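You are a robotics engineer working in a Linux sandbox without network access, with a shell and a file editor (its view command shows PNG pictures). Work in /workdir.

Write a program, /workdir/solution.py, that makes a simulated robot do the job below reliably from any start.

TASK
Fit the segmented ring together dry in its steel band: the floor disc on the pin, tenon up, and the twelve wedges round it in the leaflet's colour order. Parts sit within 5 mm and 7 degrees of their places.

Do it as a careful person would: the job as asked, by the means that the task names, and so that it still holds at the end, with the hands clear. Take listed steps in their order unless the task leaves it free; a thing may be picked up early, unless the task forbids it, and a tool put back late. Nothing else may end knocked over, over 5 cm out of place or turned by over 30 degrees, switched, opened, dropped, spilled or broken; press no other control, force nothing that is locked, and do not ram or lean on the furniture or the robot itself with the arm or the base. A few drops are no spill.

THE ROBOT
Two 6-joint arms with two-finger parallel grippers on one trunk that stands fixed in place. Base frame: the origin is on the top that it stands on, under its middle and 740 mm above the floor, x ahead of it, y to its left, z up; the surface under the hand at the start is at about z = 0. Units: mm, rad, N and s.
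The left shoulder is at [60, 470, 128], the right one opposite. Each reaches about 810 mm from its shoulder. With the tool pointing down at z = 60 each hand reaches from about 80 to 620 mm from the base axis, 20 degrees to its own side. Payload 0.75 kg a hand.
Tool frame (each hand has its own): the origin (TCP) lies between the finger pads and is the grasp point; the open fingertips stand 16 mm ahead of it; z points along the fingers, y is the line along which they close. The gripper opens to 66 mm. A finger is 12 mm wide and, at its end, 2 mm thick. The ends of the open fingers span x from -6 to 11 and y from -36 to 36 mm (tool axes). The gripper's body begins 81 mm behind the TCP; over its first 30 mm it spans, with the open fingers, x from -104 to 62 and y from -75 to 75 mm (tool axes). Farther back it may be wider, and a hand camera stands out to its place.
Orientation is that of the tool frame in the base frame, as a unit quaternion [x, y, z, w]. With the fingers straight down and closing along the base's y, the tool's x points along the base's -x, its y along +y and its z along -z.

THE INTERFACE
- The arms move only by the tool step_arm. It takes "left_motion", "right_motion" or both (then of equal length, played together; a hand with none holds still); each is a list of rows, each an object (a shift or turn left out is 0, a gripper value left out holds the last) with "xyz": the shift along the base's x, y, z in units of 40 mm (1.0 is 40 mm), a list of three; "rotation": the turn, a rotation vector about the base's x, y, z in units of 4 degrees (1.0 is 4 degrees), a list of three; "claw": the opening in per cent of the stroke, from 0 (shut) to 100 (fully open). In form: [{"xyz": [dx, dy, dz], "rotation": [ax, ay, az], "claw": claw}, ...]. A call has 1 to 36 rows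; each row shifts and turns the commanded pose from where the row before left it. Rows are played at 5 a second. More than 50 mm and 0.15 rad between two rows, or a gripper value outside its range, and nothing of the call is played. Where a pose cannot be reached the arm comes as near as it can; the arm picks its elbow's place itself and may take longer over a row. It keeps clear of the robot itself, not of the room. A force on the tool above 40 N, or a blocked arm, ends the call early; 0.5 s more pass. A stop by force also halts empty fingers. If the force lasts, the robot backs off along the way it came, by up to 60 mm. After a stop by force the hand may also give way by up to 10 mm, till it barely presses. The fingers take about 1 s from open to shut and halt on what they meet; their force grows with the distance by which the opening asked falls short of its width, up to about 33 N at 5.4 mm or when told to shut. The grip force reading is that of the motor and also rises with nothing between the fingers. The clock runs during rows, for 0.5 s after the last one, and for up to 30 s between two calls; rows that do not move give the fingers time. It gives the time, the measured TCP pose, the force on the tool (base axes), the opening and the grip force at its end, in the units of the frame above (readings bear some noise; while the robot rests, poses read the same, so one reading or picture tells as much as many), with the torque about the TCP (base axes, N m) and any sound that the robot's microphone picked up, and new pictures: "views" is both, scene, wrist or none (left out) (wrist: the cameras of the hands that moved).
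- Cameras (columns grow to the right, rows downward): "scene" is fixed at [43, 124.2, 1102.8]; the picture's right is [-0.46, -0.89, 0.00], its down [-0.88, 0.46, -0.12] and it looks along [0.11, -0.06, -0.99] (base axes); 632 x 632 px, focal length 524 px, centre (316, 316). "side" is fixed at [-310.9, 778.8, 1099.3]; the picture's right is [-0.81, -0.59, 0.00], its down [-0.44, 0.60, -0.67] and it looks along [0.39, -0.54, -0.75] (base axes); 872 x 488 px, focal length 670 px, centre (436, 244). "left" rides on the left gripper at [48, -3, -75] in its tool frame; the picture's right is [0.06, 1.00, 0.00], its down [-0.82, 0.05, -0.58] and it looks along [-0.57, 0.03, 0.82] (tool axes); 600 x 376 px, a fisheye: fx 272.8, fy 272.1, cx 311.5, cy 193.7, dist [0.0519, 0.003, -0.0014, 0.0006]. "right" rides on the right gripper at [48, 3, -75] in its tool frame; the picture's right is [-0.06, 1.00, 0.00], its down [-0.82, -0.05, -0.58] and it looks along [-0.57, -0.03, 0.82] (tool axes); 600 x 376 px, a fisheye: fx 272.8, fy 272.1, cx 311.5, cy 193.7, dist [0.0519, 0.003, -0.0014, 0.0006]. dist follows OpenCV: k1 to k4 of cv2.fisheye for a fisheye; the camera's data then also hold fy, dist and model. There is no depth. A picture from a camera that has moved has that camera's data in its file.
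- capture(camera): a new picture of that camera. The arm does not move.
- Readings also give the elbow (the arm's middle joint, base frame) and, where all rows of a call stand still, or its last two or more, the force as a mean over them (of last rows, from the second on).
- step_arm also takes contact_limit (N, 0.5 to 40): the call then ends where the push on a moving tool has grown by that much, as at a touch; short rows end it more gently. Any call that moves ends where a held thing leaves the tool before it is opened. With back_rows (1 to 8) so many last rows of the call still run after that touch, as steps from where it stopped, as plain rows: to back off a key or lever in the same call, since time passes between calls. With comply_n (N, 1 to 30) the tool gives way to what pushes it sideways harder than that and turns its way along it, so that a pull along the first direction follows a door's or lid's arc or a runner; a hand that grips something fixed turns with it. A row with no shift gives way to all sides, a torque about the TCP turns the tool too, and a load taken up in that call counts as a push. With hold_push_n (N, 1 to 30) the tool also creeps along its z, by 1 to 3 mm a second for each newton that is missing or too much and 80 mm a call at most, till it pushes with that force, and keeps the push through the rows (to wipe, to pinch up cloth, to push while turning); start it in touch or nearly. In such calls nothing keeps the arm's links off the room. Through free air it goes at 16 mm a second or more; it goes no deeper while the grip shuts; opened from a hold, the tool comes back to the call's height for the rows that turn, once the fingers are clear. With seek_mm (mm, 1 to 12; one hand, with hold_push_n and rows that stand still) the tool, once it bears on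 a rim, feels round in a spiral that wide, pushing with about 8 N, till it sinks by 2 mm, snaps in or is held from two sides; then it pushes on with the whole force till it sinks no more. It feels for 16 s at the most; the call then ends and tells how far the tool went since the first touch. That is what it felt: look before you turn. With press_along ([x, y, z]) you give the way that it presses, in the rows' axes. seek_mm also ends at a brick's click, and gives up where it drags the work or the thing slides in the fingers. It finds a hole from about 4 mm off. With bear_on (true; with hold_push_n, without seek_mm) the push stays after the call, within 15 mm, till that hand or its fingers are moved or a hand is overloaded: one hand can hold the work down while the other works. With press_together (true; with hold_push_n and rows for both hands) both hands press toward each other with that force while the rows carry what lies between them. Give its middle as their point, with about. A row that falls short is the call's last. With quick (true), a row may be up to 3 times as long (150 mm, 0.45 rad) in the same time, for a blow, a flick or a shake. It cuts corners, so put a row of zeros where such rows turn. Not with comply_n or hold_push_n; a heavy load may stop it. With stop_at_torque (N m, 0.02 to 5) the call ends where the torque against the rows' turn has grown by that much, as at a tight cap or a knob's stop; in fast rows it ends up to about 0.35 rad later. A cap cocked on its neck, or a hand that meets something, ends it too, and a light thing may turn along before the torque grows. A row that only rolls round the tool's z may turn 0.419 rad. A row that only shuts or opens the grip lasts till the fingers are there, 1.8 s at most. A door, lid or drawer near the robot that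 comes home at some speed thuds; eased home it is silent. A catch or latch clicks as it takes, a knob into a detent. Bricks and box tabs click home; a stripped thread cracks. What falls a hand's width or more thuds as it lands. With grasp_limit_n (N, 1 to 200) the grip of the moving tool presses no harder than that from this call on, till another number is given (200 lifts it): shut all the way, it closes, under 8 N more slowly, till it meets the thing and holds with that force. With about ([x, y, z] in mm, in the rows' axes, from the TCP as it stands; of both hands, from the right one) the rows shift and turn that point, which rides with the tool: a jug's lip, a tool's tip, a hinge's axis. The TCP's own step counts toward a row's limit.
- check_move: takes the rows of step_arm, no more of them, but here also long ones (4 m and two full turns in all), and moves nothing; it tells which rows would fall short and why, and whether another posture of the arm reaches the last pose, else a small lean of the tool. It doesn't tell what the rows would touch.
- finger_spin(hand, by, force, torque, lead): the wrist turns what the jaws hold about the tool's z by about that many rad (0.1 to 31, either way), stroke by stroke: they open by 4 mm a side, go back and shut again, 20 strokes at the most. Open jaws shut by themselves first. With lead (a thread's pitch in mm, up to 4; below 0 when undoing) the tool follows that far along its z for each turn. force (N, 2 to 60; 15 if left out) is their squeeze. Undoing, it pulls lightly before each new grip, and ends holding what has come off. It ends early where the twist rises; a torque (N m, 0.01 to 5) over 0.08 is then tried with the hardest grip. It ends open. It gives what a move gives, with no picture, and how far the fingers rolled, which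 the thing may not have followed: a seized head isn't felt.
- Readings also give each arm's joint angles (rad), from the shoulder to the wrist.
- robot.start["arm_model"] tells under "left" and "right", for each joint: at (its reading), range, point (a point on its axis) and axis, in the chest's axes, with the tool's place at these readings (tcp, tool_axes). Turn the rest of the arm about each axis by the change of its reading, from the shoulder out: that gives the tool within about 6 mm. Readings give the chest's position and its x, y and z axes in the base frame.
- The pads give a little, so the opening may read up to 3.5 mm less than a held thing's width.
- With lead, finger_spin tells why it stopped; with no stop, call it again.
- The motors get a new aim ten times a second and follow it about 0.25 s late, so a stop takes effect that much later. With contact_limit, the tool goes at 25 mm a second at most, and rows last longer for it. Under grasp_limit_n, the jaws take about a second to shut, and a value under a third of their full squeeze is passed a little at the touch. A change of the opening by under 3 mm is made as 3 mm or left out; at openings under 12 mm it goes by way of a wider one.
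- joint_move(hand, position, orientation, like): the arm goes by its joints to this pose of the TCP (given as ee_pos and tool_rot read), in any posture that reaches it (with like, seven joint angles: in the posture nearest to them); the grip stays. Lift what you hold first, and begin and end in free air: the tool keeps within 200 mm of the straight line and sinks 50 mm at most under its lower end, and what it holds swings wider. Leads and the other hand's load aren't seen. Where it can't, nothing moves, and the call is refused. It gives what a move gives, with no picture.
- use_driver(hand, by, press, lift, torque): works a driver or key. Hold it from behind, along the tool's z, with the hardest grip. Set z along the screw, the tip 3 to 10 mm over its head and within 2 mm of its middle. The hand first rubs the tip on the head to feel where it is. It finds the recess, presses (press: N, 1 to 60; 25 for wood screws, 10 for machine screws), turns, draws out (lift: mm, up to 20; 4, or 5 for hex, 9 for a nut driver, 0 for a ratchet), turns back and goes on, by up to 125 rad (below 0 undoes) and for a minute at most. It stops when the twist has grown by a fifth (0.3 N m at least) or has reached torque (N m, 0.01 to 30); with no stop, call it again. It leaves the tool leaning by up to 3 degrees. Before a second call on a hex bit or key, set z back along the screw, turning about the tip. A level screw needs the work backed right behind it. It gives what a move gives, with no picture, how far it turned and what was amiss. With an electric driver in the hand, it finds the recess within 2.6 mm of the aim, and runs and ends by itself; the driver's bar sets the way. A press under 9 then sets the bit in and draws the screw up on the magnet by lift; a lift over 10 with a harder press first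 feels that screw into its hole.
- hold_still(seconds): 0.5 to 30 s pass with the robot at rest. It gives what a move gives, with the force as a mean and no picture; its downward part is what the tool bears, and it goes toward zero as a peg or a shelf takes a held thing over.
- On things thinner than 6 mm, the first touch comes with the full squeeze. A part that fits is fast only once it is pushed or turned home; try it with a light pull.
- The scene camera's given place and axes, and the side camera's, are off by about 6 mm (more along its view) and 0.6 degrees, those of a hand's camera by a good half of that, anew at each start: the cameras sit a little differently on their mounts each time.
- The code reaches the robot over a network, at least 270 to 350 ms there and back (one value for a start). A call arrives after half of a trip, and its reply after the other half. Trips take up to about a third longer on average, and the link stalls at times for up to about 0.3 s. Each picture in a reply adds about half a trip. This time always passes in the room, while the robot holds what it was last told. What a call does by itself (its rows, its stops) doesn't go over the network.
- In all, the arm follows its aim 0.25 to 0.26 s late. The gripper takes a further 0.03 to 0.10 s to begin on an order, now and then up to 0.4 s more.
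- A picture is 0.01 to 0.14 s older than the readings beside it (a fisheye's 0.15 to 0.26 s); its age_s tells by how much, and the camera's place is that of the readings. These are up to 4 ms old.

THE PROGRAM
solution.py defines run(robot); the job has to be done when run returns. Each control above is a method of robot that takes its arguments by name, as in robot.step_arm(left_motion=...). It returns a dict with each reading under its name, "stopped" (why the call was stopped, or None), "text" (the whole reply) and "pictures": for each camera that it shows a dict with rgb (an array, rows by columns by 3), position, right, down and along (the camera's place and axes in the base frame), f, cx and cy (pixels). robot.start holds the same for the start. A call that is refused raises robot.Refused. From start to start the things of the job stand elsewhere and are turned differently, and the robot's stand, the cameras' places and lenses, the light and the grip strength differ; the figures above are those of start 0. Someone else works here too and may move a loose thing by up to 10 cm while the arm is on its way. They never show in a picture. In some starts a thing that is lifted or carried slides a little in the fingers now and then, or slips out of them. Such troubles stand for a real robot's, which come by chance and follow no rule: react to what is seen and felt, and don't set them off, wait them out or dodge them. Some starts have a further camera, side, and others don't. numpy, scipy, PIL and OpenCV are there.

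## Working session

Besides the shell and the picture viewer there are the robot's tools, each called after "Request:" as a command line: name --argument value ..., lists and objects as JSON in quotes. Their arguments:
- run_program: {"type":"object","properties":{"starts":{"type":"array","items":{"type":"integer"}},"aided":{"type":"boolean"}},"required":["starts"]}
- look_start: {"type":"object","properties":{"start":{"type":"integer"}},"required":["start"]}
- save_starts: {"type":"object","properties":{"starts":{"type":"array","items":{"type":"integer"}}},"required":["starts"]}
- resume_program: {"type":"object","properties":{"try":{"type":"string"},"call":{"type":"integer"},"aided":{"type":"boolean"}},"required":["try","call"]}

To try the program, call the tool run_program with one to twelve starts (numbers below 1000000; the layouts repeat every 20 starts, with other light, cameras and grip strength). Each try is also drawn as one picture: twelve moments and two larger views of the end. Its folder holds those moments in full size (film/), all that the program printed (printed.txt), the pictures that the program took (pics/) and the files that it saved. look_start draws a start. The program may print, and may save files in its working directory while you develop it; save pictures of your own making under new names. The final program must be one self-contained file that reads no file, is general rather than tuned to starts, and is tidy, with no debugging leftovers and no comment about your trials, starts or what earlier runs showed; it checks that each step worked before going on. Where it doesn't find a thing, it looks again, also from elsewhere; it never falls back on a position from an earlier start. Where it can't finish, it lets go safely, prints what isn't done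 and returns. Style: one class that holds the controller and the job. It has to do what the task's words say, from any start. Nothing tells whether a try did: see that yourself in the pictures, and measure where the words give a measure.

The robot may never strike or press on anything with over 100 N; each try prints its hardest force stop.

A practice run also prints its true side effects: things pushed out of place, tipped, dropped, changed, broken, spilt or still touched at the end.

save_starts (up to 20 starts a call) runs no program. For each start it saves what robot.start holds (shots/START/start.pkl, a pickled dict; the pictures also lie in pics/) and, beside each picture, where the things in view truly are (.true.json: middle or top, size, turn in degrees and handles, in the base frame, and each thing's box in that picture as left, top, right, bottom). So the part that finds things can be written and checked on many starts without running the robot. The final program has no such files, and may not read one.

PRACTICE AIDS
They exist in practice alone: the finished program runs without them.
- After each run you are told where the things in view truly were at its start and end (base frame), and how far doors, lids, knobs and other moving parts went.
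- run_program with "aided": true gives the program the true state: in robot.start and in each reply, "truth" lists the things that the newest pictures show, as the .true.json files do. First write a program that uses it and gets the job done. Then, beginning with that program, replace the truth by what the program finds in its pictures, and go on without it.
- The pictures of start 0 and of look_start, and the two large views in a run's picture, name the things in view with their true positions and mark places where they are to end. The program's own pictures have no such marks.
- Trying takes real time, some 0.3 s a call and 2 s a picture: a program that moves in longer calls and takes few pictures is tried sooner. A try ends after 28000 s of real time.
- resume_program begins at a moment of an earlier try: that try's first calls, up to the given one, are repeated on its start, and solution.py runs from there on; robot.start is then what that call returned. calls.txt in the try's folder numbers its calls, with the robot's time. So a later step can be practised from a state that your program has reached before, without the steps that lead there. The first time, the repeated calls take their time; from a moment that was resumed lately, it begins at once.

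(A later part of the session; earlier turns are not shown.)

View /workdir/tmp/a.png

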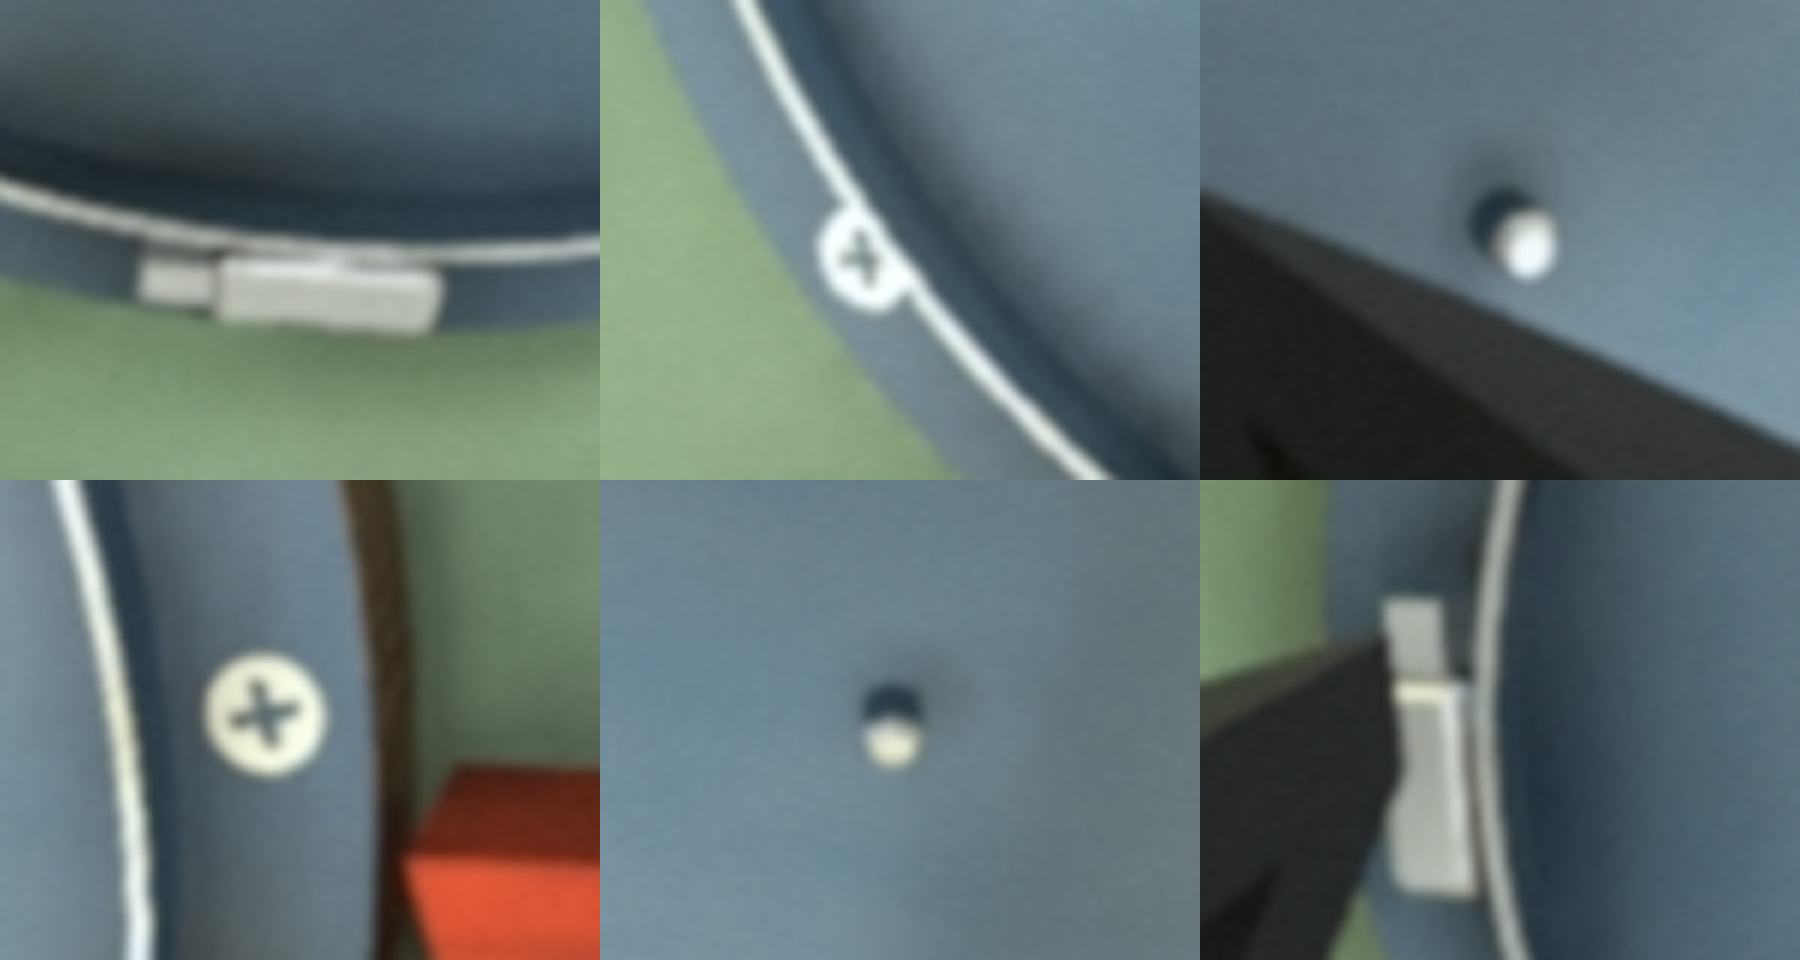

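```bash
cd /workdir; cat > solution.py <<'E'
import numpy as np, json, pickle, time
from scipy.spatial.transform import Rotation as R
np.set_printoptions(precision=2,suppress=True,linewidth=200)
DOWN=R.from_quat([0,1,0,0])
def ori(y,tx=0,ty=0): return R.from_rotvec([tx,ty,0],degrees=True)*R.from_euler('z',y,degrees=True)*DOWN
def run(robot):
    st=robot.start
    S={h:np.r_[st[h+'_ee_pos'],0,0,0] for h in ('left','right')}
    CR={h:R.from_quat(st[h+'_tool_rot']) for h in S}
    log=[]
    def go(h,s,tag='',still=2,claw=None,**kw):
        s=np.array(list(s)+[0]*(6-len(s)),float); a=S[h]
        n=int(max(1,np.ceil(np.linalg.norm((s-a)[:3])/30),np.ceil(np.linalg.norm((s-a)[3:])/7.5)))
        rows=[]
        for i in range(n):
            u=a+(s-a)*(i+1)/n; q=ori(*u[3:])
            rows.append({'xyz':list((s-a)[:3]/n/40),'rotation':list((q*CR[h].inv()).as_rotvec(degrees=True)/4)}); CR[h]=q
        if claw is not None: rows[0]['claw']=claw
        rows+=[{}]*still
        while rows:
            part,rows=rows[:36],rows[36:]
            r=robot.step_arm(**{h+'_motion':part},**({} if rows else kw))
        S[h]=s
        print(h,tag,s,np.array(r[h+'_ee_pos'])-s[:3],r[h+'_opening'],r['stopped'] or '', 'SHORT' if 'reach' in r['text'] else '')
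        log.append((h,tag,s,CR[h].as_quat(),r)); return r
    go('right',[350,-400,250,0])
    rng=np.random.default_rng(0)
    c=np.array([312,68])
    for k,(a,yaw) in enumerate([(0,0),(30,-40),(60,-80),(90,-120),(120,-170),(150,-140),(180,-90),(210,-30),(240,20),(270,60),(300,100),(330,60),(90,90),(180,110),(45,30),(135,-10)]):
        p=c+rng.uniform(30,75)*np.array([np.cos(np.radians(a)),np.sin(np.radians(a))])
        go('left',[*p,rng.uniform(65,140),yaw,*(rng.uniform(-15,15,2)*(k%2))],'cal',views='wrist')
    go('left',[300,90,110,0],'claw',views='wrist')
    for cl in (70,45,20,0,100): go('left',[300,90,110,0],'claw',claw=cl,still=6,views='wrist')
    for s in ([380,300,100,0],[400,340,70,-60],[420,350,60,-120],[400,260,90,70],[380,200,70,57],[150,300,70,-70],[130,300,70,-160]): go('left',s,'obj',views='wrist')
    go('left',[330,450,250,0])
    for k,(p,yaw) in enumerate([((300,-20),60),((300,0),100),((270,20),150),((250,30),40),((260,10),0),((320,-10),-40),((280,10),-100),((230,40),-20),((220,0),30),((330,-20),120)]):
        go('right',[*p,rng.uniform(65,120),yaw,*(rng.uniform(0,15,2)*(k%2)*[1,-1])],'cal',views='wrist')
    go('right',[350,-450,250,0],views='scene')
    pickle.dump((st,log),open('log.pkl','wb'))
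    print('.'*1500)
E
```

```text
(no output)
```

Request:
run_program --starts '[0,20]' --aided true

```text
start 0: the program ran to its end; ended at 134 s after 42 calls; force stops 0; side effects: none; picture: runs/005_start0/film.png
truly, at the start (base frame, mm): walnut floor disc middle [416.0, 352.0, 12.0], turned -89.0 degrees; maple wedge middle [389.0, -200.0, 12.0], turned -177.0 degrees; padauk wedge middle [127.0, -208.0, 12.0], turned 32.0 degrees; walnut wedge middle [213.0, -225.0, 12.0], turned -1.0 degrees; maple wedge middle [486.0, -274.0, 12.0], turned -16.0 degrees; padauk wedge middle [314.0, -109.0, 12.0], turned -25.0 degrees; walnut wedge middle [238.0, -335.0, 12.0], turned -12.0 degrees; maple wedge middle [431.0, -54.0, 12.0], turned -178.0 degrees; maple wedge middle [298.0, -212.0, 12.0], turned -112.0 degrees; walnut wedge middle [122.0, 307.0, 12.0], turned 111.0 degrees; maple wedge middle [67.0, 109.0, 12.0], turned 141.0 degrees; maple wedge middle [135.0, -30.0, 12.0], turned -99.0 degrees; padauk wedge middle [403.0, 183.0, 12.0], turned 57.0 degrees; leaflet middle [582.0, 22.0, 133.0], turned -93.0 degrees; small plywood quarter middle [346.0, 600.0, 6.0], turned -90.0 degrees
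truly, at the end (base frame, mm): walnut floor disc middle [397.0, 439.0, 12.0], turned -87.0 degrees; maple wedge middle [389.0, -200.0, 12.0], turned -177.0 degrees; padauk wedge middle [127.0, -208.0, 12.0], turned 32.0 degrees; walnut wedge middle [213.0, -225.0, 12.0], turned -1.0 degrees; maple wedge middle [486.0, -274.0, 12.0], turned -16.0 degrees; padauk wedge middle [314.0, -109.0, 12.0], turned -25.0 degrees; walnut wedge middle [238.0, -335.0, 12.0], turned -12.0 degrees; maple wedge middle [431.0, -54.0, 12.0], turned -178.0 degrees; maple wedge middle [298.0, -212.0, 12.0], turned -112.0 degrees; walnut wedge middle [122.0, 307.0, 12.0], turned 111.0 degrees; maple wedge middle [67.0, 109.0, 12.0], turned 141.0 degrees; maple wedge middle [135.0, -30.0, 12.0], turned -99.0 degrees; padauk wedge middle [403.0, 183.0, 12.0], turned 57.0 degrees; small plywood quarter middle [346.0, 600.0, 6.0], turned -90.0 degrees; small plywood quarter middle [451.0, 590.0, 6.0], turned -90.0 degrees; small plywood quarter middle [241.0, 600.0, 6.0], turned -90.0 degrees
 
left obj [ 130.  300.   70. -160.    0.    0.] [13.9  7.8 15.8] 66.0  
left  [330. 450. 250.   0.   0.   0.] [11.3  4.2 12.5] 66.0  
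right cal [300.   -20.    81.43  60.     0.    -0.  ] [-1.6  -5.6   4.27] 66.0  
right cal [300.     0.   116.82 100.     5.48  -1.58] [ 0.6  -5.4  -3.62] 66.0  
right cal [270.   20.   99.6 150.    0.   -0. ] [-1.4 -4.5  2.6] 66.0  
right cal [250.    30.   117.5   40.     7.5   -6.38] [-0.7 -1.4 -9.1] 66.0  
right cal [260.    10.    99.11   0.     0.    -0.  ] [-2.4  -2.9   2.69] 66.0  
right cal [320.   -10.    90.3  -40.    11.37  -7.46] [-1.6 -1.8 -9. ] 66.0  
right cal [ 280.     10.     94.11 -100.      0.     -0.  ] [ 0.1  -3.    0.89] 66.0  
right cal [230.    40.   105.4  -20.    10.67 -13.98] [ 1.1 -2.9 -9.3] 66.0  
right cal [220.     0.    71.32  30.     0.    -0.  ] [-0.9  -1.4   5.18] 66.0  
right cal [330.   -20.   118.24 120.     0.22 -12.95] [-1.3  -1.4   0.06] 66.0  
right  [ 350. -450.  250.    0.    0.    0.] [0.8 1.  0.5] 66.0  
............................................................................................................................................................................................................................................................................................................................................................................................................................................................................................................................................................................................................................................................................................................................................................................................................................................................................................................................................................................................................................................................................................................................................................................................................................................................................................................................................................................................................................................................................................................................................................

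start 20: the program ran to its end; ended at 134 s after 42 calls; force stops 0; side effects: none; picture: runs/005_start20/film.png
truly, at the start (base frame, mm): walnut floor disc middle [416.0, 352.0, 12.0], turned -89.0 degrees; maple wedge middle [389.0, -200.0, 12.0], turned -177.0 degrees; padauk wedge middle [127.0, -208.0, 12.0], turned 32.0 degrees; walnut wedge middle [213.0, -225.0, 12.0], turned -1.0 degrees; maple wedge middle [486.0, -274.0, 12.0], turned -16.0 degrees; padauk wedge middle [314.0, -109.0, 12.0], turned -25.0 degrees; walnut wedge middle [238.0, -335.0, 12.0], turned -12.0 degrees; maple wedge middle [431.0, -54.0, 12.0], turned -178.0 degrees; maple wedge middle [298.0, -212.0, 12.0], turned -112.0 degrees; walnut wedge middle [122.0, 307.0, 12.0], turned 111.0 degrees; maple wedge middle [67.0, 109.0, 12.0], turned 141.0 degrees; maple wedge middle [135.0, -30.0, 12.0], turned -99.0 degrees; padauk wedge middle [403.0, 183.0, 12.0], turned 57.0 degrees; leaflet middle [582.0, 22.0, 133.0], turned -93.0 degrees; small plywood quarter middle [451.0, 590.0, 6.0], turned -90.0 degrees; small plywood quarter middle [346.0, 600.0, 6.0], turned -90.0 degrees
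truly, at the end (base frame, mm): walnut floor disc middle [416.0, 352.0, 12.0], turned -89.0 degrees; maple wedge middle [389.0, -200.0, 12.0], turned -177.0 degrees; padauk wedge middle [127.0, -208.0, 12.0], turned 32.0 degrees; walnut wedge middle [213.0, -225.0, 12.0], turned -1.0 degrees; maple wedge middle [486.0, -274.0, 12.0], turned -16.0 degrees; padauk wedge middle [314.0, -109.0, 12.0], turned -25.0 degrees; walnut wedge middle [238.0, -335.0, 12.0], turned -12.0 degrees; maple wedge middle [431.0, -54.0, 12.0], turned -178.0 degrees; maple wedge middle [298.0, -212.0, 12.0], turned -112.0 degrees; walnut wedge middle [122.0, 307.0, 12.0], turned 111.0 degrees; maple wedge middle [67.0, 109.0, 12.0], turned 141.0 degrees; maple wedge middle [135.0, -30.0, 12.0], turned -99.0 degrees; padauk wedge middle [403.0, 183.0, 12.0], turned 57.0 degrees; small plywood quarter middle [346.0, 600.0, 6.0], turned -90.0 degrees; small plywood quarter middle [241.0, 600.0, 6.0], turned -90.0 degrees; small plywood quarter middle [451.0, 590.0, 6.0], turned -90.0 degrees
 130.  300.   70. -160.    0.    0.] [12.   6.9 14.2] 65.6  
left  [330. 450. 250.   0.   0.   0.] [10.8  2.2 12.5] 65.6  
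right cal [300.   -20.    81.43  60.     0.    -0.  ] [-4.1  -5.2   2.47] 66.0  
right cal [300.     0.   116.82 100.     5.48  -1.58] [-0.6  -4.3  -3.22] 66.0  
right cal [270.   20.   99.6 150.    0.   -0. ] [-2.  -4.1 -0.2] 66.0  
right cal [250.    30.   117.5   40.     7.5   -6.38] [  0.9  -1.3 -11.2] 66.0  
right cal [260.    10.    99.11   0.     0.    -0.  ] [-1.   -2.5   0.69] 66.0  
right cal [320.   -10.    90.3  -40.    11.37  -7.46] [ -1.7  -0.1 -11.2] 66.0  
right cal [ 280.     10.     94.11 -100.      0.     -0.  ] [ 0.2  -3.4   0.09] 66.0  
right cal [230.    40.   105.4  -20.    10.67 -13.98] [  1.5  -3.  -12.1] 66.0  
right cal [220.     0.    71.32  30.     0.    -0.  ] [-0.4  -0.7   3.48] 66.0  
right cal [330.   -20.   118.24 120.     0.22 -12.95] [-1.5  -1.4  -0.64] 66.0  
right  [ 350. -450.  250.    0.    0.    0.] [ 4.   0.9 -0.1] 66.0  
............................................................................................................................................................................................................................................................................................................................................................................................................................................................................................................................................................................................................................................................................................................................................................................................................................................................................................................................................................................................................................................................................................................................................................................................................................................................................................................................................................................................................................................................................................................................................................
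```

```bash
cd /workdir; sed -n 1,32p runs/005_start0/printed.txt | cut -c1-120; python3 -c "
import cv2,pickle,numpy as np
st,log=pickle.load(open('runs/005_start0/log.pkl','rb'))
ims=[]
for h,tag,s,q,r in log:
    if 'reach' in r['text']: print([l for l in r['text'].split('\n') if 'reach' in l])
    if tag in('claw','obj'):
        ims.append(r['pictures'][h]['rgb'][:,:,::-1]); print(tag,[t['centre'] for t in r['truth'] if 'disc' in t['name']],end=' ')
ims=ims[1:13]
cv2.imwrite('tmp/a.png',np.vstack([np.hstack(ims[i:i+3]) for i in (0,3,6,9)]))
"
```

```text
right  [ 350. -400.  250.    0.    0.    0.] [2.8 0.7 4.7] 66.0  
left cal [370.66  68.    85.23   0.    -0.    -0.  ] [-1.76  5.6  -1.23] 66.0  
left cal [369.67 101.3  133.46 -40.     3.2    6.88] [ -2.37   2.6  -15.36] 66.0  
left cal [339.23 115.17 135.13 -80.     0.    -0.  ] [-0.93  0.93 -9.33] 66.0  
left cal [ 312.    136.58   67.52 -120.      6.89   -9.73] [-2.4   3.22 -6.92] 66.0  
left cal [ 277.58  127.62  105.61 -170.     -0.     -0.  ] [ -2.78   4.08 -10.71] 66.0  
left cal [ 284.92   83.64   74.32 -140.      5.12    4.42] [-0.02  3.86 -1.62] 66.0  
left cal [254.31  68.    93.78 -90.     0.     0.  ] [-1.11  2.7  -9.68] 66.0  
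left cal [259.3   37.58 113.78 -30.     5.65  -3.33] [-0.4   1.62 -2.08] 66.0  
left cal [293.96  36.75 119.11  20.     0.    -0.  ] [-1.96  1.85 -1.81] 66.0  
left cal [312.    16.14 131.71  60.    13.02  -4.27] [ 0.9   2.66 -2.61] 66.0  
left cal [339.86  19.75  89.14 100.     0.    -0.  ] [ -2.36   3.45 -16.04] 66.0  
left cal [353.24  44.19 131.77  60.    -8.19   3.7 ] [ -1.14   0.71 -14.17] 66.0  
left cal [312.   101.78 127.45  90.     0.    -0.  ] [  0.3    1.62 -10.15] 66.0  
left cal [242.56  68.    69.39 110.    -4.92 -10.49] [14.44 10.2   3.11] 66.0  SHORT
left cal [347.54 103.54 124.72  30.    -0.    -0.  ] [11.76  8.66 10.38] 66.0  
left cal [277.91 102.09  79.89 -10.   -12.28   2.41] [14.19  9.11  4.51] 66.0  
left claw [300.  90. 110.   0.   0.   0.] [13.   9.9 10. ] 66.0  
left claw [300.  90. 110.   0.   0.   0.] [12.9  9.5  9.7] 46.0  
left claw [300.  90. 110.   0.   0.   0.] [12.8  9.1  9.8] 29.9  
left claw [300.  90. 110.   0.   0.   0.] [12.8  8.9  9.7] 13.0  
left claw [300.  90. 110.   0.   0.   0.] [12.9  8.7  9.6] 0.0  
left claw [300.  90. 110.   0.   0.   0.] [12.9  8.6  9.5] 66.0  
left obj [380. 300. 100.   0.   0.   0.] [12.7  6.8  7.8] 66.0  
left obj [400. 340.  70. -60.   0.   0.] [13.5  7.5 15.1] 66.0  
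left obj [ 420.  350.   60. -120.    0.    0.] [10.4  7.1 11.6] 66.0  
left obj [400. 260.  90.  70.   0.   0.] [10.6  7.8 12.1] 66.0  
left obj [380. 200.  70.  57.   0.   0.] [ 9.6  7.8 11.9] 66.0  
left obj [150. 300.  70. -70.   0.   0.] [13.8  6.9 15.1] 66.0  
left obj [ 130.  300.   70. -160.    0.    0.] [13.9  7.8 15.8] 66.0  
left  [330. 450. 250.   0.   0.   0.] [11.3  4.2 12.5] 66.0  
right cal [300.   -20.    81.43  60.     0.    -0.  ] [-1.6  -5.6   4.27] 66.0  
['left hand out of reach, approached as far as the arm can: row 4 (row 4: joint 6 at its end (1 is at the shoulder); short by 21.0 mm and 0.087 rad)']
claw [[416.0, 352.0, 12.0]] claw [[416.0, 352.0, 12.0]] claw [[416.0, 352.0, 12.0]] claw [[416.0, 352.0, 12.0]] claw [[416.0, 352.0, 12.0]] claw [[416.0, 352.0, 12.0]] obj [[416.0, 352.0, 12.0]] obj [[416.0, 352.0, 12.0]] obj [[397.0, 439.0, 12.0]] obj [[397.0, 439.0, 12.0]] obj [[397.0, 439.0, 12.0]] obj [[397.0, 439.0, 12.0]] obj [[397.0, 439.0, 12.0]] 
```

View /workdir/tmp/a.png

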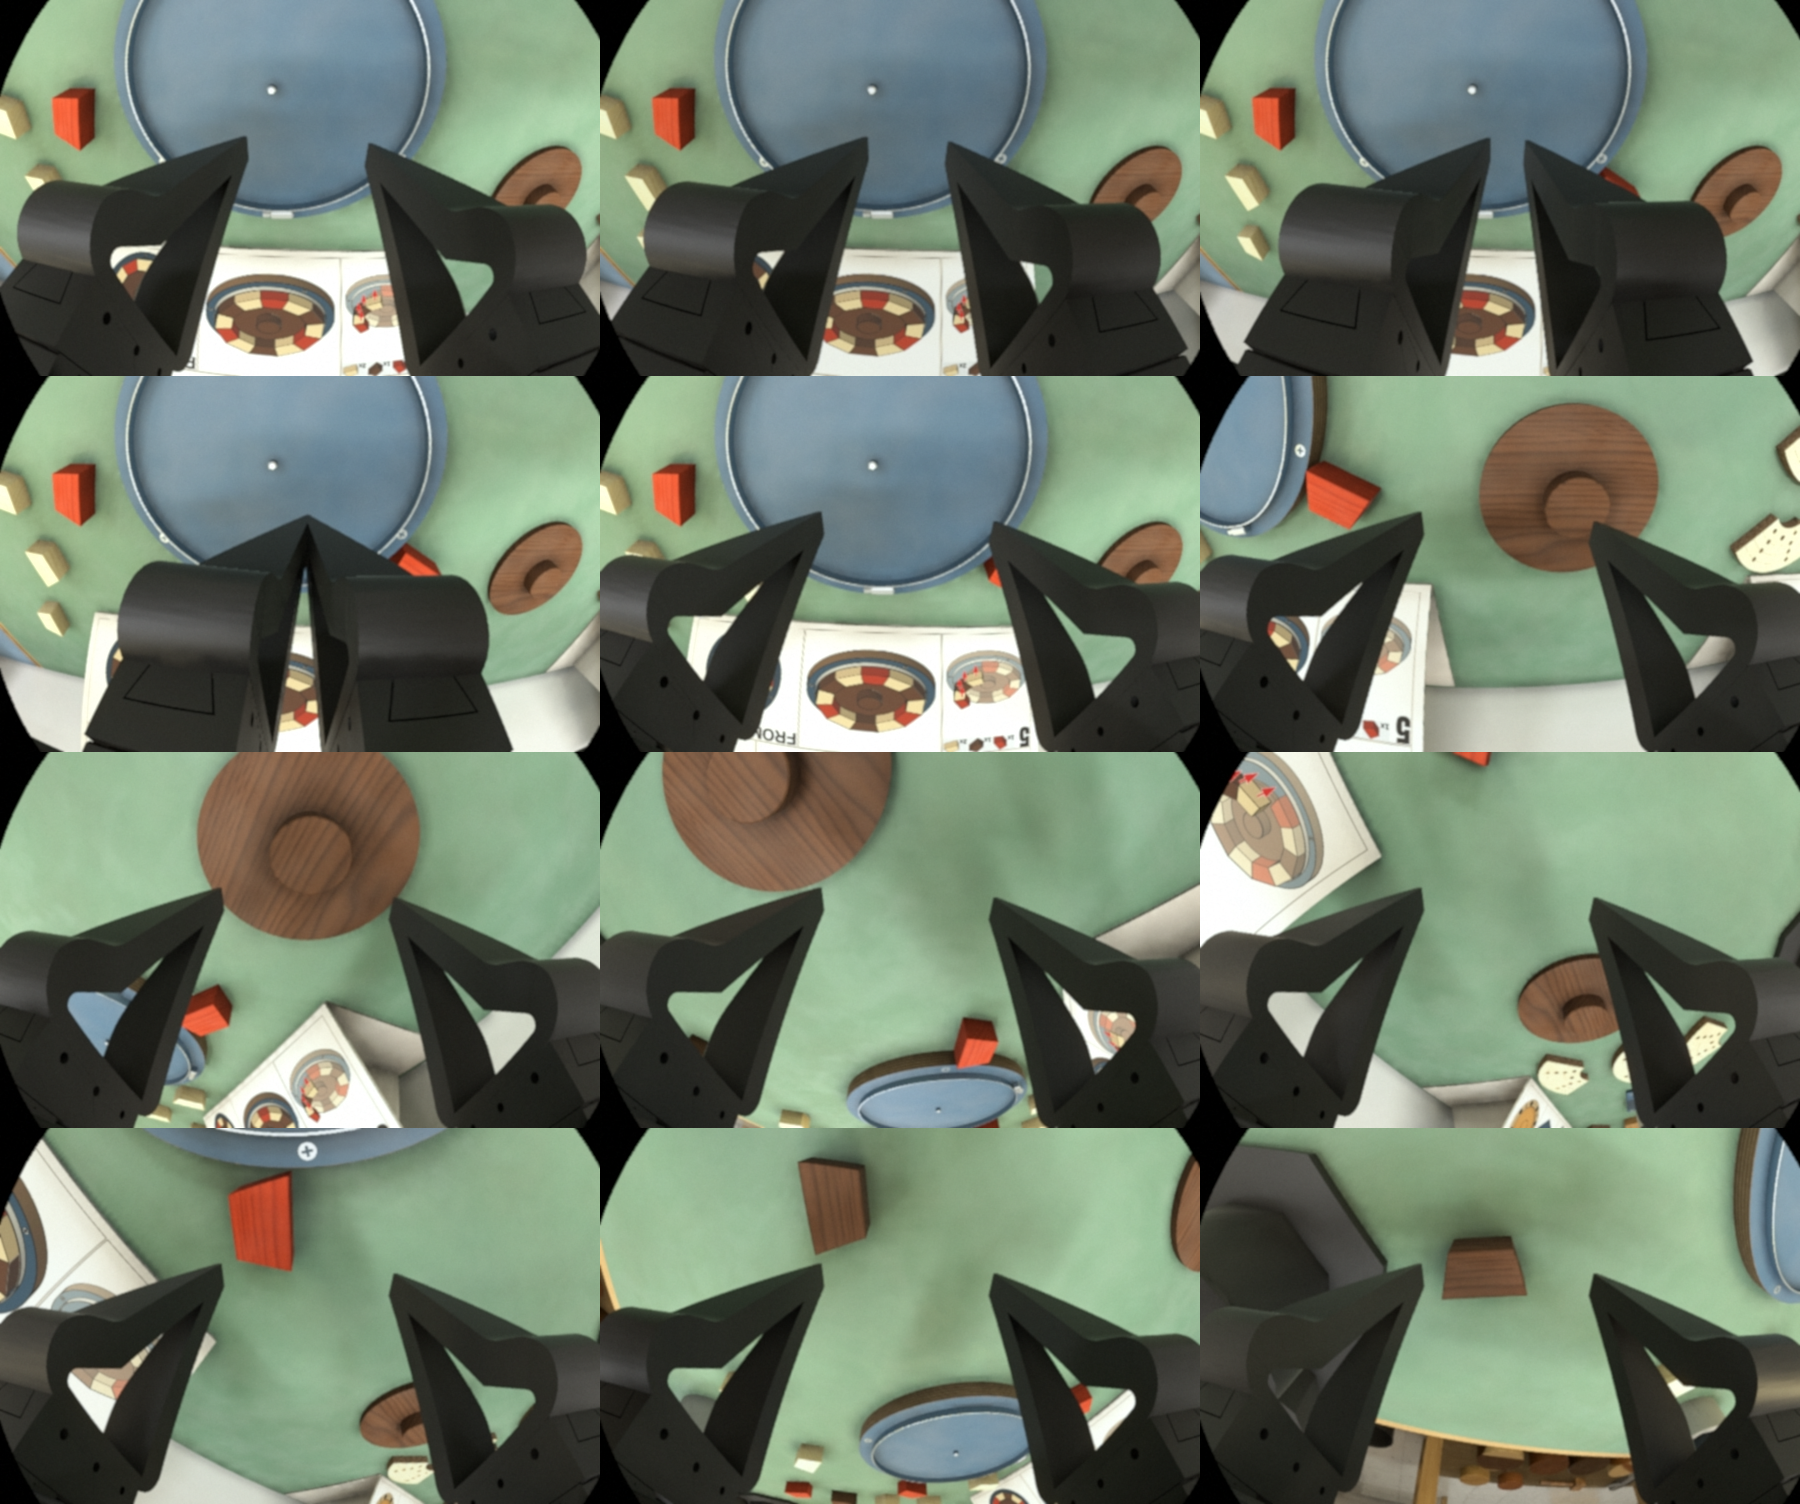

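```bash
cd /workdir; cat > vis.py <<'E'
import numpy as np, cv2
from scipy.spatial.transform import Rotation as R
def rot(v): return cv2.Rodrigues(np.asarray(v,float))[0]
def rvec(M): return R.from_matrix(M).as_rotvec()
def pose(M=None,p=(0,0,0)):
    T=np.eye(4); T[:3,3]=p
    if M is not None: T[:3,:3]=M
    return T
def twist(v): return pose(rot(v[3:]),v[:3])
def flat(x,y,z,a): return pose(rot([0,0,a]),(x,y,z))
def ap(T,P): return P@T[:3,:3].T+T[:3,3]
inv=np.linalg.inv
def campose(pic): return pose(R.from_matrix(np.array([pic['right'],pic['down'],pic['along']]).T).as_matrix(),pic['position'])
def project(pic,P):
    if pic.get('model')!='fisheye':
        return P[...,:2]/np.maximum(P[...,2:],1e-3)*pic['f']+[pic['cx'],pic['cy']]
    r=np.maximum(np.hypot(P[...,0],P[...,1]),1e-9); t=np.arctan2(r,P[...,2]); k=pic['dist']; t2=t*t
    d=t*(1+t2*(k[0]+t2*(k[1]+t2*(k[2]+t2*k[3]))))
    return P[...,:2]*(d/r)[...,None]*[pic['f'],pic['fy']]+[pic['cx'],pic['cy']]
def rays(pic,uv):
    xy=(uv-[pic['cx'],pic['cy']])/[pic['f'],pic.get('fy',pic['f'])]
    d=np.maximum(np.hypot(xy[...,0],xy[...,1]),1e-9)
    if pic.get('model')!='fisheye': t=np.arctan(d)
    else:
        k=pic['dist']; t=d.copy()
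        for _ in range(8):
            t2=t*t; t=d/(1+t2*(k[0]+t2*(k[1]+t2*(k[2]+t2*k[3]))))
    return np.concatenate([xy*(np.sin(t)/d)[...,None],np.cos(t)[...,None]],-1)
def sample(img,uv):
    uv=uv.astype(np.float32)
    return cv2.remap(img,uv[...,0],uv[...,1],cv2.INTER_LINEAR,borderMode=cv2.BORDER_CONSTANT)
E
cat > col.py <<'E'
import pickle,json
from vis import *
np.set_printoptions(precision=2,suppress=True,linewidth=200)
for cam in ('scene','side'):
  for i in range(0,20,2):
    s=pickle.load(open(f'shots/{i}/start.pkl','rb')); pic=s['pictures'][cam]
    im=cv2.GaussianBlur(pic['rgb'].astype(np.float32),(0,0),1); L=np.log(im+8)
    a=L[...,0]-L[...,1]; b=L[...,2]-L[...,1]
    g=(a<-0.08)&(b<-0.08)&(L[...,1]>4)
    ref=np.array([np.median(a[g]),np.median(b[g]),np.median(L[...,1][g])])
    F=np.dstack([a,b,L[...,1]])-ref.astype(np.float32)
    out={}
    for t in json.load(open(f'shots/{i}/pics/000_{cam}.true.json'))['things']:
        if 'wedge' in t['name']:
            x0,y0,x1,y1=t['box']; out.setdefault(t['name'][:2],[]).append(F[(y0+y1)//2,(x0+x1)//2])
    bl=(F[...,1]>0.4)&(F[...,0]<0.1)
    print(cam,i,ref,{k:np.median(v,0) for k,v in out.items()},np.median(F[bl],0))
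for i in range(0,20,2):
  for cam in ('left','right'):
    s=pickle.load(open(f'shots/{i}/start.pkl','rb')); pic=s['pictures'][cam]
    im=cv2.GaussianBlur(pic['rgb'].astype(np.float32),(0,0),1); L=np.log(im+8)
    a=L[...,0]-L[...,1]; b=L[...,2]-L[...,1]
    g=(a<-0.08)&(b<-0.08)&(L[...,1]>4.3)
    ref=np.array([np.median(a[g]),np.median(b[g]),np.median(L[...,1][g])])
    F=np.dstack([a,b,L[...,1]])-ref.astype(np.float32)
    bl=(F[...,1]>0.35)&(F[...,0]<0.1)&(L[...,1]>4.3)
    print(cam,i,ref,np.median(F[bl],0) if bl.any() else '', 'finger',F[330,60],F[330,520])
E
python3 col.py | sed 's/array//g; s/, dtype=float32//g'
```

```text
scene 0 [-0.14 -0.23  5.06] {'ma': ([ 0.26, -0.07,  0.37]), 'pa': ([ 1.06, -0.2 , -0.58]), 'wa': ([ 0.49, -0.12, -0.61])} [nan nan nan]
numpy/_core/fromnumeric.py:3860: RuntimeWarning: Mean of empty slice.
  return _methods._mean(a, axis=axis, dtype=dtype,
numpy/_core/_methods.py:136: RuntimeWarning: invalid value encountered in divide
  ret = um.true_divide(
Traceback (most recent call last):
  File "/workdir/col.py", line 15, in <module>
    x0,y0,x1,y1=t['box']; out.setdefault(t['name'][:2],[]).append(F[(y0+y1)//2,(x0+x1)//2])
                ~^^^^^^^
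KeyError: 'box'
```

```bash
cd /workdir; sed -i "s/if 'wedge' in t\['name'\]:/if 'wedge' in t['name'] and 'box' in t:/; s/>0.4)/>0.25)/; s/>0.35)/>0.25)/" col.py; python3 -W ignore col.py | sed 's/array//g; s/, dtype=float32//g'
```

```text
scene 0 [-0.14 -0.23  5.06] {'ma': ([ 0.26, -0.07,  0.37]), 'pa': ([ 1.06, -0.2 , -0.58]), 'wa': ([ 0.49, -0.12, -0.61])} [ 0.03  0.3  -0.2 ]
scene 2 [-0.12 -0.23  4.62] {'ma': ([ 0.3 , -0.06,  0.44]), 'pa': ([ 1.08, -0.14, -0.56]), 'wa': ([ 0.51, -0.09, -0.53])} [ 0.02  0.32 -0.24]
scene 4 [-0.19 -0.21  4.84] {'ma': ([ 0.32, -0.09,  0.42]), 'pa': ([ 1.08, -0.19, -0.56]), 'wa': ([ 0.49, -0.1 , -0.49])} [ 0.02  0.31 -0.22]
scene 6 [-0.17 -0.2   5.01] {'ma': ([ 0.25, -0.04,  0.41]), 'pa': ([ 1.05, -0.16, -0.56]), 'wa': ([ 0.5, -0.1, -0.6])} [ 0.01  0.32 -0.18]
scene 8 [-0.17 -0.23  4.91] {'ma': ([ 0.3 , -0.08,  0.37]), 'pa': ([ 1.08, -0.2 , -0.56]), 'wa': ([ 0.49, -0.04, -0.49])} [ 0.05  0.3  -0.13]
scene 10 [-0.13 -0.25  4.85] {'ma': ([ 0.3 , -0.06,  0.43]), 'pa': ([ 1.07, -0.18, -0.56]), 'wa': ([ 0.49, -0.1 , -0.52])} [ 0.01  0.32 -0.21]
scene 12 [-0.17 -0.21  4.96] {'ma': ([ 0.31, -0.08,  0.45]), 'pa': ([ 1.08, -0.2 , -0.56]), 'wa': ([ 0.5 , -0.1 , -0.62])} [ 0.01  0.32 -0.22]
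scene 14 [-0.15 -0.24  4.91] {'ma': ([ 0.29, -0.06,  0.45]), 'pa': ([ 1.06, -0.14, -0.56]), 'wa': ([ 0.49, -0.06, -0.59])} [ 0.04  0.31 -0.18]
scene 16 [-0.18 -0.19  4.79] {'ma': ([ 0.31, -0.08,  0.44]), 'pa': ([ 1.1 , -0.21, -0.62]), 'wa': ([ 0.5 , -0.11, -0.55])} [ 0.04  0.3  -0.25]
scene 18 [-0.13 -0.28  4.79] {'ma': ([ 0.31, -0.07,  0.46]), 'pa': ([ 1.07, -0.19, -0.58]), 'wa': ([ 0.48, -0.06, -0.47])} [ 0.04  0.3  -0.13]
side 0 [-0.13 -0.25  4.92] {'ma': ([ 0.29, -0.07,  0.39]), 'pa': ([ 1.07, -0.2 , -0.65]), 'wa': ([ 0.5 , -0.11, -0.74])} [ 0.05  0.29 -0.19]
side 2 [-0.16 -0.2   4.89] {'ma': ([ 0.31, -0.06,  0.43]), 'pa': ([ 1.12, -0.19, -0.64]), 'wa': ([ 0.53, -0.12, -0.6 ])} [ 0.04  0.31 -0.23]
side 4 [-0.18 -0.22  4.65] {'ma': ([ 0.31, -0.09,  0.4 ]), 'pa': ([ 1.07, -0.2 , -0.81]), 'wa': ([ 0.5 , -0.09, -0.67])} [0.07 0.27 0.1 ]
side 6 [-0.18 -0.21  4.93] {'ma': ([ 0.29, -0.05,  0.35]), 'pa': ([ 1.09, -0.18, -0.71]), 'wa': ([ 0.49, -0.08, -0.6 ])} [-0.01  0.36 -0.23]
side 8 [-0.21 -0.2   4.76] {'ma': ([ 0.3 , -0.07,  0.39]), 'pa': ([ 1.06, -0.16, -0.59]), 'wa': ([ 0.54, -0.12, -0.53])} [-0.02  0.36 -0.3 ]
side 10 [-0.11 -0.27  4.8 ] {'ma': ([ 0.29, -0.06,  0.43]), 'pa': ([ 1.07, -0.16, -0.53]), 'wa': ([ 0.49, -0.09, -0.52])} [ 0.05  0.29 -0.12]
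side 12 [-0.18 -0.17  4.87] {'ma': ([ 0.3 , -0.07,  0.33]), 'pa': ([ 1.1 , -0.19, -0.59]), 'wa': ([ 0.5 , -0.08, -0.7 ])} [0.06 0.28 0.03]
side 14 [-0.21 -0.2   4.76] {'ma': ([ 0.29, -0.11, -0.14]), 'pa': ([ 1.14, -0.24, -1.06]), 'wa': ([ 0.48, -0.14, -1.14])} [0.04 0.3  0.05]
side 16 [-0.21 -0.21  4.75] {'ma': ([ 0.3 , -0.07,  0.42]), 'pa': ([ 1.1 , -0.18, -0.57]), 'wa': ([ 0.52, -0.08, -0.68])} [ 0.02  0.32 -0.22]
side 18 [-0.18 -0.27  4.9 ] {'ma': ([ 0.29, -0.08,  0.05]), 'pa': ([ 1.08, -0.2 , -0.64]), 'wa': ([ 0.49, -0.08, -0.54])} [ 0.04  0.31 -0.21]
left 0 [-0.18 -0.2   5.2 ] [ 0.01  0.29 -0.19] finger [ 0.18  0.1  -1.38] [ 0.2   0.11 -1.17]
right 0 [-0.14 -0.26  5.1 ] [-0.02  0.34 -0.13] finger [ 0.2   0.17 -1.36] [ 0.18  0.15 -1.27]
left 2 [-0.17 -0.19  5.01] [ 0.03  0.29 -0.21] finger [ 0.21  0.14 -1.33] [0.19 0.14 0.01]
right 2 [-0.13 -0.25  4.99] [ 0.    0.35 -0.25] finger [ 0.18  0.17 -1.57] [ 0.17  0.16 -1.41]
left 4 [-0.21 -0.19  5.09] [ 0.01  0.3  -0.2 ] finger [ 0.22  0.11 -1.35] [ 0.22  0.16 -1.32]
right 4 [-0.12 -0.26  5.05] [-0.01  0.35 -0.14] finger [ 0.18  0.17 -1.46] [ 0.14  0.06 -1.77]
left 6 [-0.13 -0.16  5.1 ] [ 0.01  0.29 -0.1 ] finger [ 0.2   0.13 -1.38] [ 0.18  0.11 -1.33]
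right 6 [-0.16 -0.2   5.1 ] [-0.01  0.34 -0.12] finger [ 0.16  0.17 -1.33] [ 0.19  0.09 -1.82]
left 8 [-0.19 -0.21  4.82] [ 0.03  0.31 -0.14] finger [ 0.4   0.14 -0.25] [0.23 0.14 0.42]
right 8 [-0.19 -0.23  5.01] [-0.01  0.35 -0.18] finger [ 0.17  0.15 -1.36] [ 0.19  0.12 -1.72]
left 10 [-0.15 -0.24  4.98] [ 0.    0.32 -0.11] finger [ 0.22  0.11 -1.33] [ 0.2   0.13 -1.24]
right 10 [-0.13 -0.28  4.99] [ 0.01  0.35 -0.16] finger [ 0.19  0.15 -1.45] [ 0.21  0.1  -1.88]
left 12 [-0.16 -0.19  5.08] [ 0.03  0.3  -0.15] finger [ 0.16  0.1  -2.28] [0.18 0.15 0.17]
right 12 [-0.27 -0.2   5.08] [-0.01  0.35 -0.2 ] finger [ 0.14  0.15 -1.4 ] [ 0.18  0.14 -1.64]
left 14 [-0.15 -0.23  5.2 ] [ 0.01  0.31 -0.14] finger [ 0.2   0.12 -1.26] [ 0.22  0.12 -0.66]
right 14 [-0.13 -0.27  5.  ] [ 0.01  0.35 -0.18] finger [ 0.17  0.15 -1.33] [ 0.2   0.15 -1.45]
left 16 [-0.19 -0.23  4.87] [ 0.01  0.32 -0.2 ] finger [ 0.21  0.11 -1.32] [0.19 0.16 0.34]
right 16 [-0.2  -0.21  4.99] [ 0.01  0.35 -0.16] finger [ 0.17  0.14 -1.36] [ 0.18  0.17 -1.26]
left 18 [-0.15 -0.26  4.92] [ 0.01  0.32 -0.15] finger [ 0.23  0.12 -1.36] [0.22 0.15 0.47]
right 18 [-0.18 -0.28  5.06] [ 0.05  0.28 -0.03] finger [ 0.15  0.1  -1.56] [ 0.22  0.18 -1.42]
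```

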